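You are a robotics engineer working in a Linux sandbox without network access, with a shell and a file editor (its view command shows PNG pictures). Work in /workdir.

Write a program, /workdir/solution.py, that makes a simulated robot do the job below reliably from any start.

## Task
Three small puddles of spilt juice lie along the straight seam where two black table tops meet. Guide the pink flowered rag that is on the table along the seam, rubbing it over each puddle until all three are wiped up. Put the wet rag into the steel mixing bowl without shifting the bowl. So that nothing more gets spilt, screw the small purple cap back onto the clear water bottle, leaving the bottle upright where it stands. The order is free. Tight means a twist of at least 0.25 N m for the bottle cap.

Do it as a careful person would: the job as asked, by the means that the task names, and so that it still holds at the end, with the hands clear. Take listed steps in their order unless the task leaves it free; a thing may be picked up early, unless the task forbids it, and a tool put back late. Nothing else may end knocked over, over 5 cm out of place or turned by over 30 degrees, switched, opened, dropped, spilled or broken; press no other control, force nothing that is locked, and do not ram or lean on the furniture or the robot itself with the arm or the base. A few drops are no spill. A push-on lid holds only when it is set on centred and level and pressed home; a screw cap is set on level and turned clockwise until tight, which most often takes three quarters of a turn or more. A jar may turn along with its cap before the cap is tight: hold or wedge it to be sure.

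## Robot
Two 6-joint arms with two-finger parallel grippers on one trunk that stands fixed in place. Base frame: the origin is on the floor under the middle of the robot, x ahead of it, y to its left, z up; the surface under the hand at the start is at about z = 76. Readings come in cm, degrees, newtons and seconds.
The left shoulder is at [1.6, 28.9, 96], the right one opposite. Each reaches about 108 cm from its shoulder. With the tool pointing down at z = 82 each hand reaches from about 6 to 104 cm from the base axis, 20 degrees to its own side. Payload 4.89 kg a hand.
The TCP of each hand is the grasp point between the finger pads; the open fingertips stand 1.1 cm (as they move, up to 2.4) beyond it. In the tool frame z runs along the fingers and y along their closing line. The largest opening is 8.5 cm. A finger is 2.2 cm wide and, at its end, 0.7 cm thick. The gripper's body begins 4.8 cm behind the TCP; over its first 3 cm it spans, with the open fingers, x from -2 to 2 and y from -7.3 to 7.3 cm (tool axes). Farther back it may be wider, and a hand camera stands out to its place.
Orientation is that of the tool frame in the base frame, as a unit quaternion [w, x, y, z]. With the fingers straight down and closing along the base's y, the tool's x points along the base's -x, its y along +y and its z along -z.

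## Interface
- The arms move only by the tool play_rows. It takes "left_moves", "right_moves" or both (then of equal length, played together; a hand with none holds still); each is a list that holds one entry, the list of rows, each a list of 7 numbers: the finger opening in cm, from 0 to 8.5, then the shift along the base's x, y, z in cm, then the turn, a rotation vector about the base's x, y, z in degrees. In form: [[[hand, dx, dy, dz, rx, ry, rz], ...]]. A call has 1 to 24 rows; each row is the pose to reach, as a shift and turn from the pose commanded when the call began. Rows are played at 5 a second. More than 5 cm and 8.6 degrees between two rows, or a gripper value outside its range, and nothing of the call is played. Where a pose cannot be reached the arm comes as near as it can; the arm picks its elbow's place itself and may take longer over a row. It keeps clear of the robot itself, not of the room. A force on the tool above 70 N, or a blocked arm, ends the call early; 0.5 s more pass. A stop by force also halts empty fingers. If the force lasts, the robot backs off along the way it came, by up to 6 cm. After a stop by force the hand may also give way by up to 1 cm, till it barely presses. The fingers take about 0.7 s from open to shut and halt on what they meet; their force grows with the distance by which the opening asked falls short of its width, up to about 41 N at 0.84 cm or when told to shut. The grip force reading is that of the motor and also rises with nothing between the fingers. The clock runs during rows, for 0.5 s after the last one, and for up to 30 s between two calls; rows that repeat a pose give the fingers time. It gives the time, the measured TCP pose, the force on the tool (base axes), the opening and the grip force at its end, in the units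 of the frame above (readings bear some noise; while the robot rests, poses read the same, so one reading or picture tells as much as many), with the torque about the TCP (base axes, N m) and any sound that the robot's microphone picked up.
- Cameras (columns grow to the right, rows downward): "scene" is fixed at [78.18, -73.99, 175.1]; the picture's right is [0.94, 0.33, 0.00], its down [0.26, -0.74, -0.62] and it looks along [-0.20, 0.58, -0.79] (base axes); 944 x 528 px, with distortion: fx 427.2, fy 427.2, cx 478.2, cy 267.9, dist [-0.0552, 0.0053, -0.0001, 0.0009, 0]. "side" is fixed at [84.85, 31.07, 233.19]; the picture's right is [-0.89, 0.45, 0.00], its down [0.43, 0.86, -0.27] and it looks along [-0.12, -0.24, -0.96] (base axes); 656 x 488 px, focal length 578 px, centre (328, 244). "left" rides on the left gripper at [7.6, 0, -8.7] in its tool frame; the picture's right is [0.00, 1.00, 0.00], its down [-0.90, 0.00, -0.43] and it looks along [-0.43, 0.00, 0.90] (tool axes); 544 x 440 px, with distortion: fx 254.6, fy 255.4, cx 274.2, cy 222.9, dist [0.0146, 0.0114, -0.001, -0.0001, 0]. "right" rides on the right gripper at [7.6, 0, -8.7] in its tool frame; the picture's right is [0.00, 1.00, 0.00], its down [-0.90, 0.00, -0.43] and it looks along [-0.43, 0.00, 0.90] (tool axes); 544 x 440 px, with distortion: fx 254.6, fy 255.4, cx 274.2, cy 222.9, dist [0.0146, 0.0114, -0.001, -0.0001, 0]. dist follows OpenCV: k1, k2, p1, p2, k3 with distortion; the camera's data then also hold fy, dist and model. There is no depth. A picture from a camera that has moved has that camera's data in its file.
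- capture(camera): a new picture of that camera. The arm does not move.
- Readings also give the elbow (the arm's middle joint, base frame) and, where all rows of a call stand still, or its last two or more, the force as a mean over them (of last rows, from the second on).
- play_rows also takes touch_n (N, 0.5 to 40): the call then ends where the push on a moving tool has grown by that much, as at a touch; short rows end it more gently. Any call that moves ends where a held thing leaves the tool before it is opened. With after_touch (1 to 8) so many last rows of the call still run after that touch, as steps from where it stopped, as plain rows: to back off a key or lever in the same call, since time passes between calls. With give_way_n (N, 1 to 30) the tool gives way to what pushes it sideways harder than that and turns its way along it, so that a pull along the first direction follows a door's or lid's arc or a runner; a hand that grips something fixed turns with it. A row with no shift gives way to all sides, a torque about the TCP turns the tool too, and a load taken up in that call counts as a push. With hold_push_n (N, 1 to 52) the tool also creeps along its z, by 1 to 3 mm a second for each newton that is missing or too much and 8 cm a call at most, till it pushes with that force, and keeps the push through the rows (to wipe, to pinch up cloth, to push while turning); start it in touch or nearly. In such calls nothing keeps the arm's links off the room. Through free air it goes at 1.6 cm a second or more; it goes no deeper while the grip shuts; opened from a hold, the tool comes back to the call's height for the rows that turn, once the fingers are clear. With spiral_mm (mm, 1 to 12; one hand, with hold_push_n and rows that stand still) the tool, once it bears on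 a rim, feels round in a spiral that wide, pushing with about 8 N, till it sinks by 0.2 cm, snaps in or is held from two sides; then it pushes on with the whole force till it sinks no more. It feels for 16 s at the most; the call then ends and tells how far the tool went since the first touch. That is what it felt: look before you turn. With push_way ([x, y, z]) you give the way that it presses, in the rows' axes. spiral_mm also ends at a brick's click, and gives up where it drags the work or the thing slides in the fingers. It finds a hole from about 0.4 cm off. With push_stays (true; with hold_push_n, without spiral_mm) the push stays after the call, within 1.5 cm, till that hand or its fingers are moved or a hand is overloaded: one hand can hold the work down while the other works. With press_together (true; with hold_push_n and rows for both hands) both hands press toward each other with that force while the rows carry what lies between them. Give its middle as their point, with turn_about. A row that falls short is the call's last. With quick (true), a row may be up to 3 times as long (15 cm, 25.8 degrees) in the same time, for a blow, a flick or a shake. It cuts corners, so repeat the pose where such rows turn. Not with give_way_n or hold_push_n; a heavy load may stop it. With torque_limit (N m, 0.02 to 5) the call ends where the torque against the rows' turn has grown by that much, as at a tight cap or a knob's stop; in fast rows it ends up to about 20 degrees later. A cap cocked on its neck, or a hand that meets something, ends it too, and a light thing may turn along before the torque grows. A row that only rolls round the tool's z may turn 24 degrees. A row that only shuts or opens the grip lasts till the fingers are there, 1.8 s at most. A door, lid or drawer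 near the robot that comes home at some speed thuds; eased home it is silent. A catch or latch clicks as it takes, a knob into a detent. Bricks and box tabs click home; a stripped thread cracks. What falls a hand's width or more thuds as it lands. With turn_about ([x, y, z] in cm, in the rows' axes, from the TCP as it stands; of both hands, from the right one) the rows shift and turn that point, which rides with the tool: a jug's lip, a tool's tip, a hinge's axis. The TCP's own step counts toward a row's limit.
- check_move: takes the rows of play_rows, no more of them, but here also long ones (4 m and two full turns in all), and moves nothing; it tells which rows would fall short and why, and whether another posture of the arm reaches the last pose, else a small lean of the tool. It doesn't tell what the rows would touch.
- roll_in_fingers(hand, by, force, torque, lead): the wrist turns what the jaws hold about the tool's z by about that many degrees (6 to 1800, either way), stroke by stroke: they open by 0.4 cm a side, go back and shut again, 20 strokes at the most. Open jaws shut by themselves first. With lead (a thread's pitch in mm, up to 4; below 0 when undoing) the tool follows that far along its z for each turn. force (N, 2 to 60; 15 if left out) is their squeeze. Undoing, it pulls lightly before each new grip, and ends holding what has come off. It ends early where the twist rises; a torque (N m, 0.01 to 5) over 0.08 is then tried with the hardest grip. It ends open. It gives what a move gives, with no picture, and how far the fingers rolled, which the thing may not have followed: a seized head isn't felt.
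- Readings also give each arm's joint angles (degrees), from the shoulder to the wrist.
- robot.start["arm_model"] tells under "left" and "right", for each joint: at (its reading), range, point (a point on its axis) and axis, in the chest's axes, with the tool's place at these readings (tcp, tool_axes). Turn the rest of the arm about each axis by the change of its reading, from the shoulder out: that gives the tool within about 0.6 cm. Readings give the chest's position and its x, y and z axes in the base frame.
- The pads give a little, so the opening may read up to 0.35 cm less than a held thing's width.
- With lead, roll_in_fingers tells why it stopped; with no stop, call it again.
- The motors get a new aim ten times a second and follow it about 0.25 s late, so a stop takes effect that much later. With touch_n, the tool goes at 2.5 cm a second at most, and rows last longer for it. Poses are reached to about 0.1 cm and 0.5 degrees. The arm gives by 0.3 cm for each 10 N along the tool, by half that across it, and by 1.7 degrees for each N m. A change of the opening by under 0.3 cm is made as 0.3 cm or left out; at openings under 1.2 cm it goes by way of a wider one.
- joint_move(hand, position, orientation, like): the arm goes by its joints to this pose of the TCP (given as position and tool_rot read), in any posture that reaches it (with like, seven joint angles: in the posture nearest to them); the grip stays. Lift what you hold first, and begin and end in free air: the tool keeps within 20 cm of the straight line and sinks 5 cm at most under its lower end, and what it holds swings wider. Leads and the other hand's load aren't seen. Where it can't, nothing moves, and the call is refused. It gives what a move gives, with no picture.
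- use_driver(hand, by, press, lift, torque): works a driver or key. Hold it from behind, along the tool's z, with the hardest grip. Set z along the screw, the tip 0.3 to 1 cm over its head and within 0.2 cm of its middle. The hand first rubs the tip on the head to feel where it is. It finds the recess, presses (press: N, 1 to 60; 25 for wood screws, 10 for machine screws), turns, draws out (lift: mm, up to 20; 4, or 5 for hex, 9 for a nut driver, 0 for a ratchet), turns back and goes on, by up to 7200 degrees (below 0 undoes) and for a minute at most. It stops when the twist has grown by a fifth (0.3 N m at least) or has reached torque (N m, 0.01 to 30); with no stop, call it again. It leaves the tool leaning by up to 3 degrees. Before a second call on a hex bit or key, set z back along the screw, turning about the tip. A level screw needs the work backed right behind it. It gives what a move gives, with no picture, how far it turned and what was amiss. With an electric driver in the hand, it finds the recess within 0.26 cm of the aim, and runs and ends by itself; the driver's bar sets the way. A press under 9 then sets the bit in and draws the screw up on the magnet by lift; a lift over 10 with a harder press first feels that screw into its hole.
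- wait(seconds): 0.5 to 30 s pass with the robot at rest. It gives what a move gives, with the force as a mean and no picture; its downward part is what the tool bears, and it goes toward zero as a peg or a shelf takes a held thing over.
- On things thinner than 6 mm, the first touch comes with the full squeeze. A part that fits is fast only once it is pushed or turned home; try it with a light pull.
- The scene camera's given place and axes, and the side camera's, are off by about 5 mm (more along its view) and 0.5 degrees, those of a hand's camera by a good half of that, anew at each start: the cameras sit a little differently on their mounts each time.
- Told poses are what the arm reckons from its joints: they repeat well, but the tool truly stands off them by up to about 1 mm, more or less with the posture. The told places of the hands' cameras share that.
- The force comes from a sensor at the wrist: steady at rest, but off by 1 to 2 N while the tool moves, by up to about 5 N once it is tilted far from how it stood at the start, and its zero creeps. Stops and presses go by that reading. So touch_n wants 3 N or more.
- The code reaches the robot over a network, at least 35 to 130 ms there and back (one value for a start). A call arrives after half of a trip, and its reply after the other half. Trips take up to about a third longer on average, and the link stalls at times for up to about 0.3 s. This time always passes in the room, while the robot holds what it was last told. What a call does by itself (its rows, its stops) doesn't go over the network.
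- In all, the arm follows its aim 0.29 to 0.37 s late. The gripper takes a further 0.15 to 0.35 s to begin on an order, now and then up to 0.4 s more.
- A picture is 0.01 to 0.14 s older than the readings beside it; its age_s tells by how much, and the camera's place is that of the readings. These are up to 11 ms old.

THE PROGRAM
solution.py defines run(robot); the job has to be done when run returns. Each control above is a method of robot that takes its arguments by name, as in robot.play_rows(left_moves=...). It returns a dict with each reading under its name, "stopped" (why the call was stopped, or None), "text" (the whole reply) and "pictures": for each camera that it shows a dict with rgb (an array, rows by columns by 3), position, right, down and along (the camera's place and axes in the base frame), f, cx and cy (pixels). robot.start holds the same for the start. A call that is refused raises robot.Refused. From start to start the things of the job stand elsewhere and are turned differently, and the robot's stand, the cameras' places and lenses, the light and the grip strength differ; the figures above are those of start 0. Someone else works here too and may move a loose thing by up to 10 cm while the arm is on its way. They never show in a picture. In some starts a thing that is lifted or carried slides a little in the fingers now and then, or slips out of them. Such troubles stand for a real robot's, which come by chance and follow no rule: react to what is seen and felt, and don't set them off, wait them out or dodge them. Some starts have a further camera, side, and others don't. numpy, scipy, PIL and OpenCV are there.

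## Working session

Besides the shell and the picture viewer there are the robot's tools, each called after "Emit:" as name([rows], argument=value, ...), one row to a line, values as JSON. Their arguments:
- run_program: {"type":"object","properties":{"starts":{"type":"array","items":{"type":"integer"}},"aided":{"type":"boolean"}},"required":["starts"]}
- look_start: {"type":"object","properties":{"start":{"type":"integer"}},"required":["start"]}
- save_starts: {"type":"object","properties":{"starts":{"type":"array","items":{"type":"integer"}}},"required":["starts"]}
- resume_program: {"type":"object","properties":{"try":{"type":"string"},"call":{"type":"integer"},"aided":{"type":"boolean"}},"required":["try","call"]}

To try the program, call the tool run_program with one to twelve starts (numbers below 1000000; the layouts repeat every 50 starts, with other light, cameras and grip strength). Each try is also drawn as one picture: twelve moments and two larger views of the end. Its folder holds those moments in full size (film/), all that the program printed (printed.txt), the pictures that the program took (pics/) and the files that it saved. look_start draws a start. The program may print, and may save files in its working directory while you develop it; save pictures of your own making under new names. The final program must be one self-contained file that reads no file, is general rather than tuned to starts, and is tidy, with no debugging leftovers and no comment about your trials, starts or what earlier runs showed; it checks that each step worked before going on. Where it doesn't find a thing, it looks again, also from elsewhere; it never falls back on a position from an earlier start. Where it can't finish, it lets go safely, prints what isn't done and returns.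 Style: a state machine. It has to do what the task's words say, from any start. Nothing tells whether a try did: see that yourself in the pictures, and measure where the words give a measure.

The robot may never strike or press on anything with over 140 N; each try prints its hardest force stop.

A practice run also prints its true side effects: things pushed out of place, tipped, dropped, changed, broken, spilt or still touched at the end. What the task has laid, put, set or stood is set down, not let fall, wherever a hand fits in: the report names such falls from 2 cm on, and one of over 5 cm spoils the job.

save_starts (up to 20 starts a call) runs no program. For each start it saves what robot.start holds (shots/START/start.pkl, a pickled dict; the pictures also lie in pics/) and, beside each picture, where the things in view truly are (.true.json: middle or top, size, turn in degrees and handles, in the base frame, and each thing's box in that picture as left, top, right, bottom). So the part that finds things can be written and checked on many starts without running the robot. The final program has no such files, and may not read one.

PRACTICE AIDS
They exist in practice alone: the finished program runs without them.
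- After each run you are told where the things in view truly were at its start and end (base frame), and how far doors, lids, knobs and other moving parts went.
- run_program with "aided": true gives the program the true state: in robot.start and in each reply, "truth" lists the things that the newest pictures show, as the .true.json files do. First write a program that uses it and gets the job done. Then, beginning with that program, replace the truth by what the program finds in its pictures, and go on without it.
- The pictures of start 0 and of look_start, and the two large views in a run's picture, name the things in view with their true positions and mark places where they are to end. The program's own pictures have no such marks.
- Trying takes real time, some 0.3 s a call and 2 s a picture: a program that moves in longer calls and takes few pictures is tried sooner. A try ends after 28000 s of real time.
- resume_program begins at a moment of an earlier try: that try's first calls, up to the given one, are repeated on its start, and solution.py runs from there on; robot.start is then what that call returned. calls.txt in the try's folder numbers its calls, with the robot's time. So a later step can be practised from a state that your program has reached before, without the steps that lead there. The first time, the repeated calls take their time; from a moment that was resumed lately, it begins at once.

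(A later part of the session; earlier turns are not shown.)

```bash
cd /workdir/runs; cut -c1-260 012_start2/log.txt
```

```text
===== survey
[1] 2.0 l 6x[8.5, -13.63, 20.29, 2.51, 0.0, 0.0, 0.11]  -> [37.97, 41.94, 123.98] yaw -0.1 lean [0.2, -0.2] F [0.1, -0.6, 0.2] T [0.09, 0.01, 0.0] w 8.5 g 0.1 
[2] capture left ('spare flower', [91.3, -42.1, 76.7], None, None) ('steel mixing', [63.2, -7.7, 82.2], 13.0, 0) ('water bottle', [87.2, 41.1, 87.8], 38.0, 0)
===== find_bottle
[3] 4.0 r 5x[8.5, -11.65, -16.09, 4.45, 0.0, 0.0, -0.11]  -> [37.93, -42.01, 123.98] yaw -0.0 lean [0.2, 0.2] F [0.3, 0.4, -0.1] T [-0.05, 0.05, -0.01] w 8.5 g 0.1 
[4] capture left ('spare flower', [91.3, -42.1, 76.7], None, None) ('steel mixing', [63.2, -7.7, 82.2], 13.0, 0) ('water bottle', [87.2, 41.1, 87.8], 38.0, 0)
[5] capture scene ('spare flower', [91.3, -42.1, 76.7], None, None) ('steel mixing', [63.2, -7.7, 82.2], 13.0, 0) ('water bottle', [87.2, 41.1, 87.8], 38.0, 0)
[6] capture side ('spare flower', [91.3, -42.1, 76.7], None, None) ('steel mixing', [63.2, -7.7, 82.2], 13.0, 0) ('water bottle', [87.2, 41.1, 87.8], 38.0, 0)
[7] 7.7 l 12x[8.5, 49.49, -12.0, -11.97, -0.89, -0.66, 90.11]  -> [87.48, 29.97, 112.1] yaw 90.2 lean [1.1, -0.1] F [-0.2, -0.6, 1.2] T [0.08, -0.01, 0.0] w 8.5 g 0.9 
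[8] capture left ('spare flower', [91.3, -42.1, 76.7], None, None) ('steel mixing', [63.2, -7.7, 82.2], 13.0, 0) ('water bottle', [87.2, 41.1, 87.8], 38.0, 0)
===== find_cap
[9] capture left ('spare flower', [91.3, -42.1, 76.7], None, None) ('steel mixing', [63.2, -7.7, 82.2], 13.0, 0) ('water bottle', [87.2, 41.1, 87.8], 38.0, 0)
[10] capture right ('spare flower', [91.3, -42.1, 76.7], None, None) ('steel mixing', [63.2, -7.7, 82.2], 13.0, 0) ('water bottle', [87.2, 41.1, 87.8], 38.0, 0)
[11] capture scene ('spare flower', [91.3, -42.1, 76.7], None, None) ('steel mixing', [63.2, -7.7, 82.2], 13.0, 0) ('water bottle', [87.2, 41.1, 87.8], 38.0, 0)
[12] capture side ('spare flower', [91.3, -42.1, 76.7], None, None) ('steel mixing', [63.2, -7.7, 82.2], 13.0, 0) ('water bottle', [87.2, 41.1, 87.8], 38.0, 0)
===== shift_cap
[13] 12.0 l 12x[8.5, -49.48, 12.01, 11.9, 0.89, 0.76, -90.16]  -> [38.02, 41.95, 123.86] yaw -0.1 lean [0.0, 0.1] F [0.4, -0.9, 0.5] T [0.15, 0.05, 0.0] w 8.5 g 0.0 
[14] 16.1 r 16x[5.2, 18.61, 64.18, -20.98, 0.0, 0.0, 0.0]  -> [56.56, 22.17, 102.98] yaw 0.1 lean [0.0, -0.1] F [0.0, -0.3, 0.3] T [0.05, -0.02, 0.01] w 5.25 g 0.1 
[15] 17.8 r 5x[5.2, 0.03, 0.03, -18.98, 0.11, 0.0, -0.11]  -> [56.61, 22.22, 84.1] yaw 0.1 lean [0.0, 0.0] F [-0.1, 0.2, 0.7] T [-0.02, -0.02, 0.0] w 5.25 g 0.0 
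[16] capture right ('spare flower', [91.3, -42.1, 76.7], None, None) ('steel mixing', [63.2, -7.7, 82.2], 13.0, 0) ('water bottle', [87.2, 41.1, 87.8], 38.0, 0) ('bottle cap', [57.0, 22.0, 76.7], 90.0, 0)
[17] 18.8 r 1x[5.2, 0.73, 0.12, -3.7, 0.0, 0.0, -0.11]  -> [57.29, 22.3, 80.35] yaw -0.5 lean [0.1, 0.1] F [0.2, -0.2, 0.2] T [0.02, 0.03, 0.0] w 5.25 g 0.1 
[18] 20.3 r 4x[5.2, 0.05, 0.04, -1.55, 0.0, 0.0, 0.0] {'touch_n': 3} -> [57.42, 22.35, 78.79] yaw -0.5 lean [0.1, 0.1] F [0.1, -0.3, 0.7] T [0.03, 0.01, 0.01] w 5.21 g 0.1 
[19] 22.0 r 10x[5.2, -0.08, -0.01, -1.89, 0.0, 0.0, 0.0] {'touch_n': 3} -> [57.41, 22.36, 78.15] yaw -0.5 lean [0.1, 0.1] F [-0.2, -0.5, 0.9] T [0.08, -0.04, 0.02] w 5.25 g 0.5 STOP stopped in row 6 (right hand): the force on the tool changed by as much as was
[20] 22.9 r 1x[5.2, 0.0, 0.0, 0.42, 0.0, 0.0, 0.0]  -> [57.43, 22.36, 78.58] yaw -0.5 lean [0.1, 0.1] F [-0.4, -0.5, -0.2] T [0.07, -0.06, -0.01] w 5.25 g 0.2 
[21] 25.0 r 4x[0.0, 0.0, 0.0, 0.0, 0.0, 0.0, 0.0]  -> [57.42, 22.36, 78.57] yaw -0.5 lean [0.1, 0.1] F [-0.1, -0.5, 0.0] T [0.08, -0.03, -0.02] w 3.11 g 30.3 
[22] 27.5 r 9x[0.0, 0.0, 0.0, 17.0, 0.0, 0.0, 0.0]  -> [57.36, 22.35, 95.55] yaw -0.5 lean [0.1, 0.1] F [0.2, 0.1, -0.3] T [-0.02, 0.02, -0.02] w 3.11 g 29.8 
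[23] 31.6 r 17x[0.0, -10.36, -47.35, 0.02, -0.11, 0.11, 0.46]  -> [47.04, -25.01, 95.58] yaw 0.1 lean [-0.2, 0.2] F [0.1, 0.6, 0.1] T [-0.09, 0.03, 0.0] w 3.11 g 29.9 
[24] 33.9 r 8x[0.0, -0.04, 0.01, -15.51, 0.0, 0.0, 0.0]  -> [46.96, -24.95, 80.05] yaw 0.1 lean [-0.1, 0.2] F [0.3, 0.5, 0.2] T [-0.06, 0.05, 0.0] w 3.11 g 30.3 
[25] 36.5 r 13x[0.0, 0.04, -0.05, -2.48, 0.0, 0.0, 0.0] {'touch_n': 3} -> [47.03, -25.02, 78.52] yaw 0.1 lean [-0.2, 0.2] F [-0.2, -0.1, 1.3] T [0.05, -0.02, 0.01] w 3.11 g 29.8 STOP stopped in row 10 (right hand): the force on the tool changed by as much as w
[26] 38.4 r 4x[5.2, 0.0, 0.0, 0.0, 0.0, 0.0, 0.0]  -> [47.02, -25.03, 78.52] yaw 0.1 lean [-0.2, 0.2] F [0.0, -0.5, 0.3] T [0.07, 0.0, 0.0] w 5.21 g 0.0 
[27] 39.5 r 2x[5.2, 0.0, 0.0, 6.0, 0.0, 0.0, 0.0]  -> [46.97, -25.02, 84.51] yaw 0.1 lean [-0.1, 0.2] F [-0.1, 0.0, -0.7] T [0.0, -0.04, -0.01] w 5.21 g 0.1 
===== take_cap
[28] 41.2 r 5x[5.2, 0.0, 0.0, 18.49, 0.0, 0.0, 0.0]  -> [46.96, -25.01, 102.97] yaw 0.1 lean [-0.1, 0.2] F [0.2, 0.6, 0.0] T [-0.08, 0.03, -0.01] w 5.21 g 0.1 
[29] 43.3 r 7x[5.2, -8.96, -17.01, 21.03, -0.23, -0.11, -0.11]  -> [38.05, -41.99, 124.02] yaw 0.1 lean [0.3, -0.1] F [-0.4, 0.4, -0.1] T [-0.05, -0.04, -0.02] w 5.21 g 0.1 
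[30] 48.0 l 16x[5.2, 8.98, -66.93, -20.9, -0.11, -0.11, 0.11]  -> [47.04, -24.88, 103.09] yaw -0.1 lean [-0.1, 0.1] F [0.3, -0.3, 0.3] T [0.05, 0.03, -0.01] w 5.25 g 0.0 
[31] 49.8 l 5x[5.2, -0.04, -0.12, -19.09, -0.11, -0.11, 0.11]  -> [46.99, -25.02, 83.94] yaw -0.1 lean [-0.1, 0.1] F [-0.1, 0.5, 0.3] T [-0.06, -0.01, 0.0] w 5.25 g 0.1 
[32] capture left ('spare flower', [91.3, -42.1, 76.7], None, None) ('steel mixing', [63.2, -7.7, 82.2], 13.0, 0) ('water bottle', [87.2, 41.1, 87.8], 38.0, 0) ('bottle cap', [46.6, -25.0, 76.7], 91.0, 0)
[33] 51.7 l 1x[5.2, -0.34, 0.43, -3.54, -0.11, -0.11, 0.11]  -> [46.56, -24.63, 80.42] yaw 0.5 lean [0.1, -0.3] F [0.8, -0.2, 0.4] T [0.04, 0.12, 0.0] w 5.25 g 0.0 
[34] 53.2 l 4x[5.2, 0.09, 0.04, -1.62, 0.0, 0.0, 0.0] {'touch_n': 3} -> [46.65, -24.58, 78.78] yaw 0.5 lean [0.1, -0.3] F [-0.1, -0.2, 0.6] T [0.03, -0.02, 0.02] w 5.25 g 0.1 
[35] 54.9 l 10x[5.2, -0.0, -0.01, -1.88, 0.0, 0.0, 0.0] {'touch_n': 3} -> [46.69, -24.64, 78.11] yaw 0.5 lean [0.1, -0.3] F [0.4, -0.2, 1.2] T [0.05, 0.03, 0.0] w 5.25 g 0.1 STOP stopped in row 6 (left hand): the force on the tool changed by as much as was ask
[36] 55.8 l 1x[5.2, 0.0, 0.0, 0.42, 0.0, 0.0, 0.0]  -> [46.65, -24.61, 78.52] yaw 0.5 lean [0.1, -0.3] F [0.3, 0.1, 0.2] T [-0.02, 0.04, -0.01] w 5.25 g 0.1 
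[37] 57.9 l 4x[0.0, 0.0, 0.0, 0.0, 0.0, 0.0, 0.0]  -> [46.65, -24.61, 78.53] yaw 0.5 lean [0.1, -0.3] F [0.1, 0.1, 0.6] T [0.0, 0.01, -0.02] w 3.11 g 30.1 
[38] 59.8 l 4x[4.2, 0.0, 0.0, 0.0, 0.0, 0.0, 0.0]  -> [46.65, -24.61, 78.53] yaw 0.5 lean [0.1, -0.3] F [0.3, 0.2, 0.1] T [-0.03, 0.04, -0.01] w 4.2 g 0.0 
[39] 62.8 l 12x[4.2, 0.0, -0.01, 0.0, 0.18, 0.36, 89.54]  -> [46.65, -24.64, 78.53] yaw 89.9 lean [0.0, 0.2] F [0.2, -0.3, 0.1] T [0.06, 0.02, 0.0] w 4.2 g 0.0 
[40] 64.7 l 4x[0.0, 0.0, 0.0, 0.0, 0.0, 0.0, 0.0]  -> [46.65, -24.64, 78.54] yaw 89.8 lean [0.0, 0.2] F [0.4, -0.2, 0.3] T [0.03, 0.05, 0.0] w 3.04 g 29.9 
[41] capture left ('spare flower', [91.3, -42.1, 76.7], None, None) ('steel mixing', [63.2, -7.7, 82.2], 13.0, 0) ('water bottle', [87.2, 41.1, 87.8], 38.0, 0) ('bottle cap', [46.7, -24.6, 76.7], 90.0, 0)
[42] 66.1 l 3x[0.0, 0.0, 0.0, 4.0, 0.0, 0.0, 0.0]  -> [46.66, -24.65, 82.47] yaw 89.8 lean [0.0, 0.2] F [0.4, -0.2, -0.5] T [0.04, 0.06, -0.02] w 3.04 g 29.3 
===== aim_cap
[43] 68.0 l 6x[0.0, 0.0, 0.0, 20.53, 0.0, 0.0, 0.0]  -> [46.64, -24.64, 103.1] yaw 89.8 lean [0.0, 0.2] F [-0.1, 0.1, -0.1] T [-0.02, -0.01, -0.01] w 3.04 g 30.0 
[44] 73.1 l 22x[0.0, 39.86, 62.14, -0.06, -0.16, 0.0, 0.16]  -> [86.58, 37.5, 103.04] yaw 89.8 lean [0.0, 0.2] F [-0.4, -0.5, 0.1] T [0.08, -0.07, -0.01] w 3.04 g 29.7 
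[45] capture left ('spare flower', [91.3, -42.1, 76.7], None, None) ('steel mixing', [63.2, -7.7, 82.2], 13.0, 0) ('water bottle', [87.2, 41.1, 87.8], 38.0, 0) ('bottle cap', [86.6, 37.6, 101.1], 90.0, 0)
[46] 75.7 l 9x[0.0, 0.22, 3.93, 0.0, -0.14, 0.1, -69.84]  -> [86.75, 41.45, 103.06] yaw 20.1 lean [-0.1, 0.1] F [0.1, -0.4, 0.1] T [0.06, -0.01, 0.0] w 3.04 g 29.8 
[47] capture left ('spare flower', [91.3, -42.1, 76.7], None, None) ('steel mixing', [63.2, -7.7, 82.2], 13.0, 0) ('water bottle', [87.2, 41.1, 87.8], 38.0, 0) ('bottle cap', [86.8, 41.5, 101.2], 20.0, 0)
fit 20.0 [87.372 41.517] [282.513 268.315  55.2  ] [281.936 269.035  57.393]
[48] 77.7 l 6x[0.0, 0.05, -0.02, -0.02, -0.04, -0.16, 44.85]  -> [86.78, 41.45, 103.0] yaw 64.9 lean [-0.3, -0.0] F [0.0, 0.0, 0.2] T [0.0, -0.01, -0.01] w 3.04 g 29.8 
[49] capture left ('spare flower', [91.3, -42.1, 76.7], None, None) ('steel mixing', [63.2, -7.7, 82.2], 13.0, 0) ('water bottle', [87.2, 41.1, 87.8], 38.0, 0) ('bottle cap', [86.8, 41.5, 101.2], 65.0, 0)
fit 65.0 [87.031 41.615] [281.893 268.425  56.258] [281.936 269.035  57.393]
[50] 80.0 l 7x[0.0, 0.02, -0.02, 0.04, 0.14, -0.23, 50.07]  -> [86.83, 41.43, 103.0] yaw 115.0 lean [0.1, 0.1] F [0.1, -0.1, 0.4] T [0.01, 0.01, -0.02] w 3.04 g 29.7 
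[51] capture left ('spare flower', [91.3, -42.1, 76.7], None, None) ('steel mixing', [63.2, -7.7, 82.2], 13.0, 0) ('water bottle', [87.2, 41.1, 87.8], 38.0, 0) ('bottle cap', [86.8, 41.5, 101.2], 115.0, 0)
fit 115.0 [86.651 41.276] [281.866 268.358  56.551] [281.936 269.035  57.393]
[52] 82.0 l 6x[0.0, -0.03, 0.0, 0.04, -0.12, 0.02, 45.0]  -> [86.83, 41.41, 103.04] yaw 159.9 lean [0.0, 0.1] F [0.1, -0.2, 0.4] T [0.04, 0.01, -0.01] w 3.04 g 30.1 
[53] capture left ('spare flower', [91.3, -42.1, 76.7], None, None) ('steel mixing', [63.2, -7.7, 82.2], 13.0, 0) ('water bottle', [87.2, 41.1, 87.8], 38.0, 0) ('bottle cap', [86.9, 41.5, 101.2], 160.0, 0)
fit 160.0 [86.723 40.768] [281.814 268.421  56.321] [281.936 269.035  57.393]
bottle [87.191 41.053 -0.386  0.395] [ 0.046  0.039 -0.035 -0.045  0.019 -0.04  -0.029  0.046] [-0.015  0.     2.43 ] 76.11
===== seat_cap
[54] 83.6 l 4x[0.0, 0.37, -0.37, -0.65, -0.1, 0.05, -29.85]  -> [87.21, 40.98, 102.36] yaw 130.2 lean [0.0, 0.1] F [0.0, 0.0, 0.4] T [0.0, 0.0, 0.01] w 3.04 g 29.8 
[55] 84.5 l 1x[0.0, -0.01, 0.06, 0.03, 0.0, 0.0, 0.0]  -> [87.17, 41.11, 102.47] yaw 130.3 lean [0.0, 0.1] F [-0.1, -0.2, -0.1] T [0.03, -0.02, -0.01] w 3.04 g 30.2 
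[56] 85.3 l 1x[0.0, 0.03, -0.07, -0.08, 0.0, 0.0, 0.0]  -> [87.22, 41.0, 102.36] yaw 130.3 lean [0.0, 0.1] F [-0.2, 0.3, -0.1] T [-0.05, -0.02, 0.0] w 3.04 g 30.2 
[57] 86.2 l 1x[0.0, -0.02, 0.04, 0.03, 0.0, 0.0, 0.0]  -> [87.21, 41.01, 102.37] yaw 130.3 lean [0.0, 0.1] F [0.2, 0.1, -0.1] T [-0.02, 0.02, 0.0] w 3.04 g 29.7 
[58] 89.9 l 16x[0.0, 0.0, 0.0, -1.5, 0.0, 0.0, 0.0] {'touch_n': 3} -> [87.19, 41.08, 101.3] yaw 130.3 lean [0.0, 0.1] F [0.2, 0.3, 1.3] T [-0.06, 0.02, 0.0] w 3.04 g 29.7 STOP stopped in row 15 (left hand): the force on the tool changed by as much as was asked
peck [ 0. -0.] [-0.008  0.043 -0.74 ]
===== start_thread
[59] 92.2 l 8x[0.0, 0.0, 0.0, 0.0, 0.0, 0.0, 0.0] {'hold_push_n': 12} -> [87.19, 41.06, 101.29] yaw 130.3 lean [0.2, 0.2] F [0.2, 0.4, 11.1] T [-0.05, 0.1, 0.0] w 3.04 g 29.7 
[60] 96.2 l 16x[0.0, 0.0, 0.0, 0.0, 0.0, 0.0, -80.0] {'hold_push_n': 12, 'torque_limit': 0.15} -> [87.2, 41.07, 101.2] yaw 50.1 lean [0.2, 0.2] F [0.6, 0.3, 10.9] T [0.02, 0.09, 0.03] w 3.04 g 29.4 
[61] 98.1 l 6x[0.0, 0.0, 0.0, 0.0, 0.0, 0.0, 0.0] {'hold_push_n': 1.5} -> [87.18, 41.08, 101.21] yaw 50.1 lean [-0.0, 0.1] F [0.9, 0.2, 1.0] T [0.04, 0.02, 0.0] w 3.04 g 30.0 
[62] 100.0 l 4x[3.8, 0.0, 0.0, 0.0, 0.0, 0.0, 0.0]  -> [87.19, 41.07, 101.21] yaw 50.1 lean [-0.0, 0.1] F [0.4, -0.1, 0.8] T [0.01, 0.05, 0.0] w 3.85 g 0.1 
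[63] 100.9 l 1x[3.8, -0.01, 0.03, 1.77, 0.0, 0.0, 0.0]  -> [87.12, 41.05, 102.94] yaw 50.1 lean [0.0, 0.0] F [0.6, 0.4, 0.0] T [-0.05, 0.09, -0.02] w 3.85 g 0.0 
===== run_down
[64] 103.0 l 4x[1.5, 0.0, 0.0, 0.0, 0.0, 0.0, 0.0]  -> [87.18, 41.06, 102.99] yaw 50.1 lean [0.0, 0.0] F [0.0, -0.1, 0.0] T [0.01, 0.0, -0.01] w 1.44 g 0.0 
[65] 106.6 l 14x[1.5, 0.0, 0.04, -0.11, 0.0, 0.0, 109.95]  -> [87.19, 41.09, 102.9] yaw 160.2 lean [-0.0, -0.2] F [-0.1, 0.1, 0.3] T [-0.02, -0.03, -0.02] w 1.47 g 0.0 
[66] 108.3 l 11x[1.5, 0.0, 0.0, -1.5, 0.0, 0.0, 0.0] {'touch_n': 3} -> [87.19, 41.09, 102.52] yaw 160.0 lean [-0.0, -0.1] F [0.3, 0.2, 0.8] T [-0.02, 0.04, 0.01] w 1.47 g 0.0 STOP stopped in row 5 (left hand): the force on the tool changed by as much as was as
[67] 110.6 l 8x[1.5, 0.0, 0.0, 0.0, 0.0, 0.0, 0.0] {'hold_push_n': 20} -> [87.14, 41.12, 102.47] yaw 160.0 lean [0.5, -0.1] F [0.4, -0.3, 20.2] T [0.0, 0.13, 0.0] w 1.47 g 0.0 
[68] 111.8 l 3x[1.5, 0.02, -0.02, 0.0, 0.08, 0.45, 0.0] {'hold_push_n': 20, 'turn_about': [0, 0, -2.3]} -> [87.14, 41.12, 102.47] yaw 160.0 lean [0.5, -0.1] F [0.1, -0.2, 20.1] T [-0.03, 0.09, 0.0] w 1.47 g 0.1 
[69] 114.5 l 7x[1.5, 0.0, 0.0, 0.0, 0.0, 0.0, -35.0] {'hold_push_n': 20, 'torque_limit': 0.1} -> [87.17, 41.11, 102.44] yaw 125.4 lean [0.5, 0.4] F [-0.1, -0.7, 20.8] T [0.03, 0.1, 0.03] w 1.47 g 0.6 
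[70] 116.6 l 7x[1.5, 0.0, 0.0, 0.0, 0.0, 0.0, -35.0] {'hold_push_n': 20, 'torque_limit': 0.1} -> [87.23, 41.05, 102.39] yaw 90.3 lean [0.5, 0.5] F [0.0, 0.2, 19.7] T [-0.04, 0.15, 0.02] w 1.47 g 0.4 
[71] 118.7 l 7x[1.5, 0.0, 0.0, 0.0, 0.0, 0.0, -35.0] {'hold_push_n': 20, 'torque_limit': 0.1} -> [87.26, 41.06, 102.35] yaw 55.1 lean [0.6, 0.4] F [0.0, 0.1, 19.9] T [-0.03, 0.17, 0.02] w 1.47 g 0.2 
[72] 120.8 l 7x[1.5, 0.0, 0.0, 0.0, 0.0, 0.0, -35.0] {'hold_push_n': 20, 'torque_limit': 0.1} -> [87.23, 41.08, 102.3] yaw 20.2 lean [0.6, 0.3] F [0.4, -0.3, 18.3] T [-0.01, 0.1, 0.03] w 1.47 g 0.2 
run down 219.78588577648898 0.05
[73] 123.1 l 8x[1.5, 0.0, 0.0, 0.0, 0.0, 0.0, 0.0] {'hold_push_n': 2} -> [87.24, 41.06, 102.35] yaw 20.1 lean [0.1, 0.2] F [0.6, 0.0, 3.0] T [0.0, 0.04, 0.01] w 1.47 g 0.0 
[74] 124.4 l 3x[1.5, 0.0, 0.0, 0.6, 0.0, 0.0, 0.0]  -> [87.22, 41.09, 102.84] yaw 20.1 lean [0.1, 0.4] F [-0.3, -0.3, 0.3] T [0.03, -0.04, -0.02] w 1.44 g 0.1 
===== run_down
[75] 125.9 l 4x[1.5, 0.0, 0.0, 0.0, 0.0, 0.0, 0.0]  -> [87.22, 41.09, 102.85] yaw 20.1 lean [0.1, 0.4] F [0.1, -0.1, 0.1] T [0.0, 0.0, -0.02] w 1.44 g 0.0 
[76] 130.2 l 18x[1.5, -0.04, 0.01, -0.15, -0.22, -0.41, 139.85]  -> [87.21, 41.11, 102.72] yaw 160.0 lean [-0.0, 0.5] F [0.5, -0.1, 0.5] T [0.01, 0.05, -0.01] w 1.44 g 0.0 
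[77] 131.9 l 11x[1.5, 0.0, 0.0, -1.5, 0.0, 0.0, 0.0] {'touch_n': 3} -> [87.16, 41.12, 102.37] yaw 159.9 lean [-0.0, 0.5] F [0.4, 0.3, 1.4] T [-0.04, 0.04, 0.01] w 1.44 g 0.1 STOP stopped in row 6 (left hand): the force on the tool changed by as much as was ask
[78] 134.2 l 8x[1.5, 0.0, 0.0, 0.0, 0.0, 0.0, 0.0] {'hold_push_n': 20} -> [87.21, 41.07, 102.31] yaw 159.8 lean [0.6, 0.5] F [-0.4, 0.3, 20.7] T [-0.05, 0.13, 0.0] w 1.47 g 1.2 
[79] 135.5 l 3x[1.5, -0.05, 0.01, 0.0, -0.48, 0.55, 0.0] {'hold_push_n': 20, 'turn_about': [0, 0, -2.3]} -> [87.21, 41.12, 102.31] yaw 160.0 lean [-0.2, 0.0] F [-0.3, 0.0, 21.3] T [0.03, -0.07, 0.0] w 1.47 g 0.4 
[80] 137.6 l 7x[1.5, 0.0, 0.0, 0.0, 0.0, 0.0, -35.0] {'hold_push_n': 20, 'torque_limit': 0.1} -> [87.25, 41.11, 102.32] yaw 131.0 lean [0.2, 0.2] F [0.6, -0.4, 2.4] T [0.03, 0.06, -0.02] w 1.47 g 0.1 STOP stopped in row 7 (left hand): the torque grew by the am
run down 248.78055330590595 -0.01
[81] 139.8 l 8x[1.5, 0.0, 0.0, 0.0, 0.0, 0.0, 0.0] {'hold_push_n': 2} -> [87.24, 41.1, 102.33] yaw 131.0 lean [0.1, 0.2] F [0.7, -0.1, 0.6] T [-0.01, 0.07, 0.0] w 1.47 g 0.1 
[82] 141.1 l 3x[1.5, 0.0, 0.0, 0.6, 0.0, 0.0, 0.0]  -> [87.25, 41.11, 102.81] yaw 131.0 lean [0.1, 0.2] F [0.6, -0.1, 0.0] T [0.02, 0.07, -0.01] w 1.44 g 0.1 
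===== tighten
[83] 142.6 l 4x[1.5, 0.0, 0.0, 0.0, 0.0, 0.0, 0.0]  -> [87.24, 41.11, 102.81] yaw 131.0 lean [0.1, 0.2] F [0.8, 0.2, 0.2] T [-0.04, 0.11, 0.0] w 1.44 g 0.2 
[84] 143.9 l 3x[1.5, -0.06, -0.01, -0.09, -0.19, 0.13, -20.97]  -> [87.14, 41.11, 102.83] yaw 110.4 lean [-0.3, -0.1] F [0.3, 0.2, 0.1] T [-0.03, 0.04, -0.01] w 1.44 g 0.1 
[85] 145.8 l 11x[1.5, 0.0, 0.0, -1.5, 0.0, 0.0, 0.0] {'touch_n': 3} -> [87.18, 41.08, 102.33] yaw 110.4 lean [-0.3, -0.1] F [0.3, -0.2, 1.5] T [0.04, 0.03, 0.0] w 1.47 g 0.1 STOP stopped in row 6 (left hand): the force on the tool changed by as much as was ask
[86] 148.1 l 8x[1.5, 0.0, 0.0, 0.0, 0.0, 0.0, 0.0] {'hold_push_n': 15} -> [87.17, 41.07, 102.29] yaw 110.4 lean [0.3, 0.1] F [-0.1, -0.1, 15.6] T [0.03, 0.06, 0.0] w 1.47 g 0.0 
[87] 149.3 l 3x[1.5, -0.0, 0.02, 0.0, -0.06, 0.32, 0.0] {'hold_push_n': 15, 'turn_about': [0, 0, -2.3]} -> [87.15, 41.13, 102.29] yaw 110.4 lean [0.3, -0.0] F [0.2, -0.8, 15.5] T [0.0, 0.03, 0.0] w 1.47 g 0.3 
[88] 151.6 l 8x[1.5, 0.0, 0.0, 0.0, 0.0, 0.0, 0.0] {'hold_push_n': 32} -> [87.16, 41.14, 102.23] yaw 110.4 lean [0.6, 0.0] F [-0.9, -0.9, 30.8] T [-0.02, 0.08, 0.0] w 1.5 g 1.9 
[89] 152.9 l 3x[1.5, -0.0, -0.04, 0.0, -0.02, 0.57, 0.0] {'hold_push_n': 32, 'turn_about': [0, 0, -2.3]} -> [87.2, 41.11, 102.23] yaw 110.4 lean [-0.1, 0.1] F [-0.3, -0.5, 33.2] T [-0.01, 0.06, 0.0] w 1.5 g 2.4 
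[90] 156.3 l 8x[1.5, 0.0, 0.0, 0.0, 0.0, 0.0, 0.0] {'hold_push_n': 47} -> [87.16, 41.1, 102.22] yaw 110.4 lean [0.6, 0.0] F [-0.8, 0.0, 45.5] T [-0.04, 0.12, -0.01] w 1.4 g 10.7 
[91] 158.2 l 3x[1.5, -0.0, -0.0, 0.0, -0.02, 0.57, 0.0] {'hold_push_n': 47, 'turn_about': [0, 0, -2.3]} -> [87.24, 41.08, 102.24] yaw 110.4 lean [-0.1, 0.1] F [-0.8, 0.4, 49.6] T [-0.09, 0.08, -0.01] w 1.4 g 4.5 
[92] 159.5 l 3x[1.5, 0.0, 0.0, 0.0, 0.0, 0.0, -5.0] {'hold_push_n': 47} -> [87.23, 41.11, 102.24] yaw 105.6 lean [-0.2, -0.0] F [-0.3, -0.2, 46.6] T [0.01, 0.02, 0.2] w 1.4 g 4.5 
[93] 160.7 l 3x[1.5, 0.0, 0.0, 0.0, 0.0, 0.0, -5.0] {'hold_push_n': 47} -> [87.26, 41.04, 102.23] yaw 100.9 lean [-0.3, 0.4] F [-0.6, 0.7, 46.8] T [-0.1, -0.03, 0.28] w 1.4 g 4.5 
[94] 162.0 l 3x[1.5, 0.0, 0.0, 0.0, 0.0, 0.0, -5.0] {'hold_push_n': 47} -> [87.3, 41.09, 102.22] yaw 96.2 lean [-0.3, 0.6] F [-0.4, 0.4, 46.1] T [-0.12, 0.1, 0.29] w 1.36 g 4.2 
[95] 163.4 l 3x[1.5, 0.0, 0.0, 0.0, 0.0, 0.0, -5.0] {'hold_push_n': 47} -> [87.31, 41.09, 102.22] yaw 90.9 lean [-0.1, 0.6] F [-0.5, 0.4, 46.7] T [-0.11, 0.03, 0.31] w 1.36 g 4.2 
[96] 164.7 l 3x[1.5, 0.0, 0.0, 0.0, 0.0, 0.0, -5.0] {'hold_push_n': 47} -> [87.22, 41.05, 102.23] yaw 86.0 lean [0.0, 0.5] F [1.3, -0.1, 46.9] T [-0.01, 0.03, 0.32] w 1.36 g 4.3 
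twists [0.21 0.29 0.3  0.32 0.33]
[97] 166.3 l 8x[1.5, 0.0, 0.0, 0.0, 0.0, 0.0, 0.0] {'hold_push_n': 2} -> [87.29, 41.08, 102.34] yaw 85.4 lean [-1.1, 0.4] F [0.5, -0.3, 0.8] T [0.04, 0.09, 0.0] w 1.57 g 0.1 STOP stopped in row 6 (left hand): the held thing left the tool; the commanded pose is
[98] 167.6 l 3x[1.5, 0.0, 0.0, 0.6, 0.0, 0.0, 0.0]  -> [87.28, 41.06, 102.86] yaw 85.4 lean [-1.1, 0.4] F [0.2, -0.2, -0.1] T [0.02, 0.03, -0.01] w 1.57 g 0.0 
[99] 168.9 l 3x[1.5, 0.0, -10.0, 1.0, 0.0, 0.0, 0.0]  -> [87.3, 31.02, 103.91] yaw 85.2 lean [-1.2, 0.6] F [-0.1, 0.1, 0.0] T [-0.03, 0.0, 0.01] w 1.57 g 0.1 
[100] 172.2 l 13x[1.5, -49.3, 10.96, 20.09, -1.38, -0.5, -85.21]  -> [38.0, 42.01, 123.95] yaw 0.1 lean [0.0, -0.3] F [0.6, -0.2, -0.2] T [0.05, 0.08, 0.0] w 1.57 g 0.0 
```

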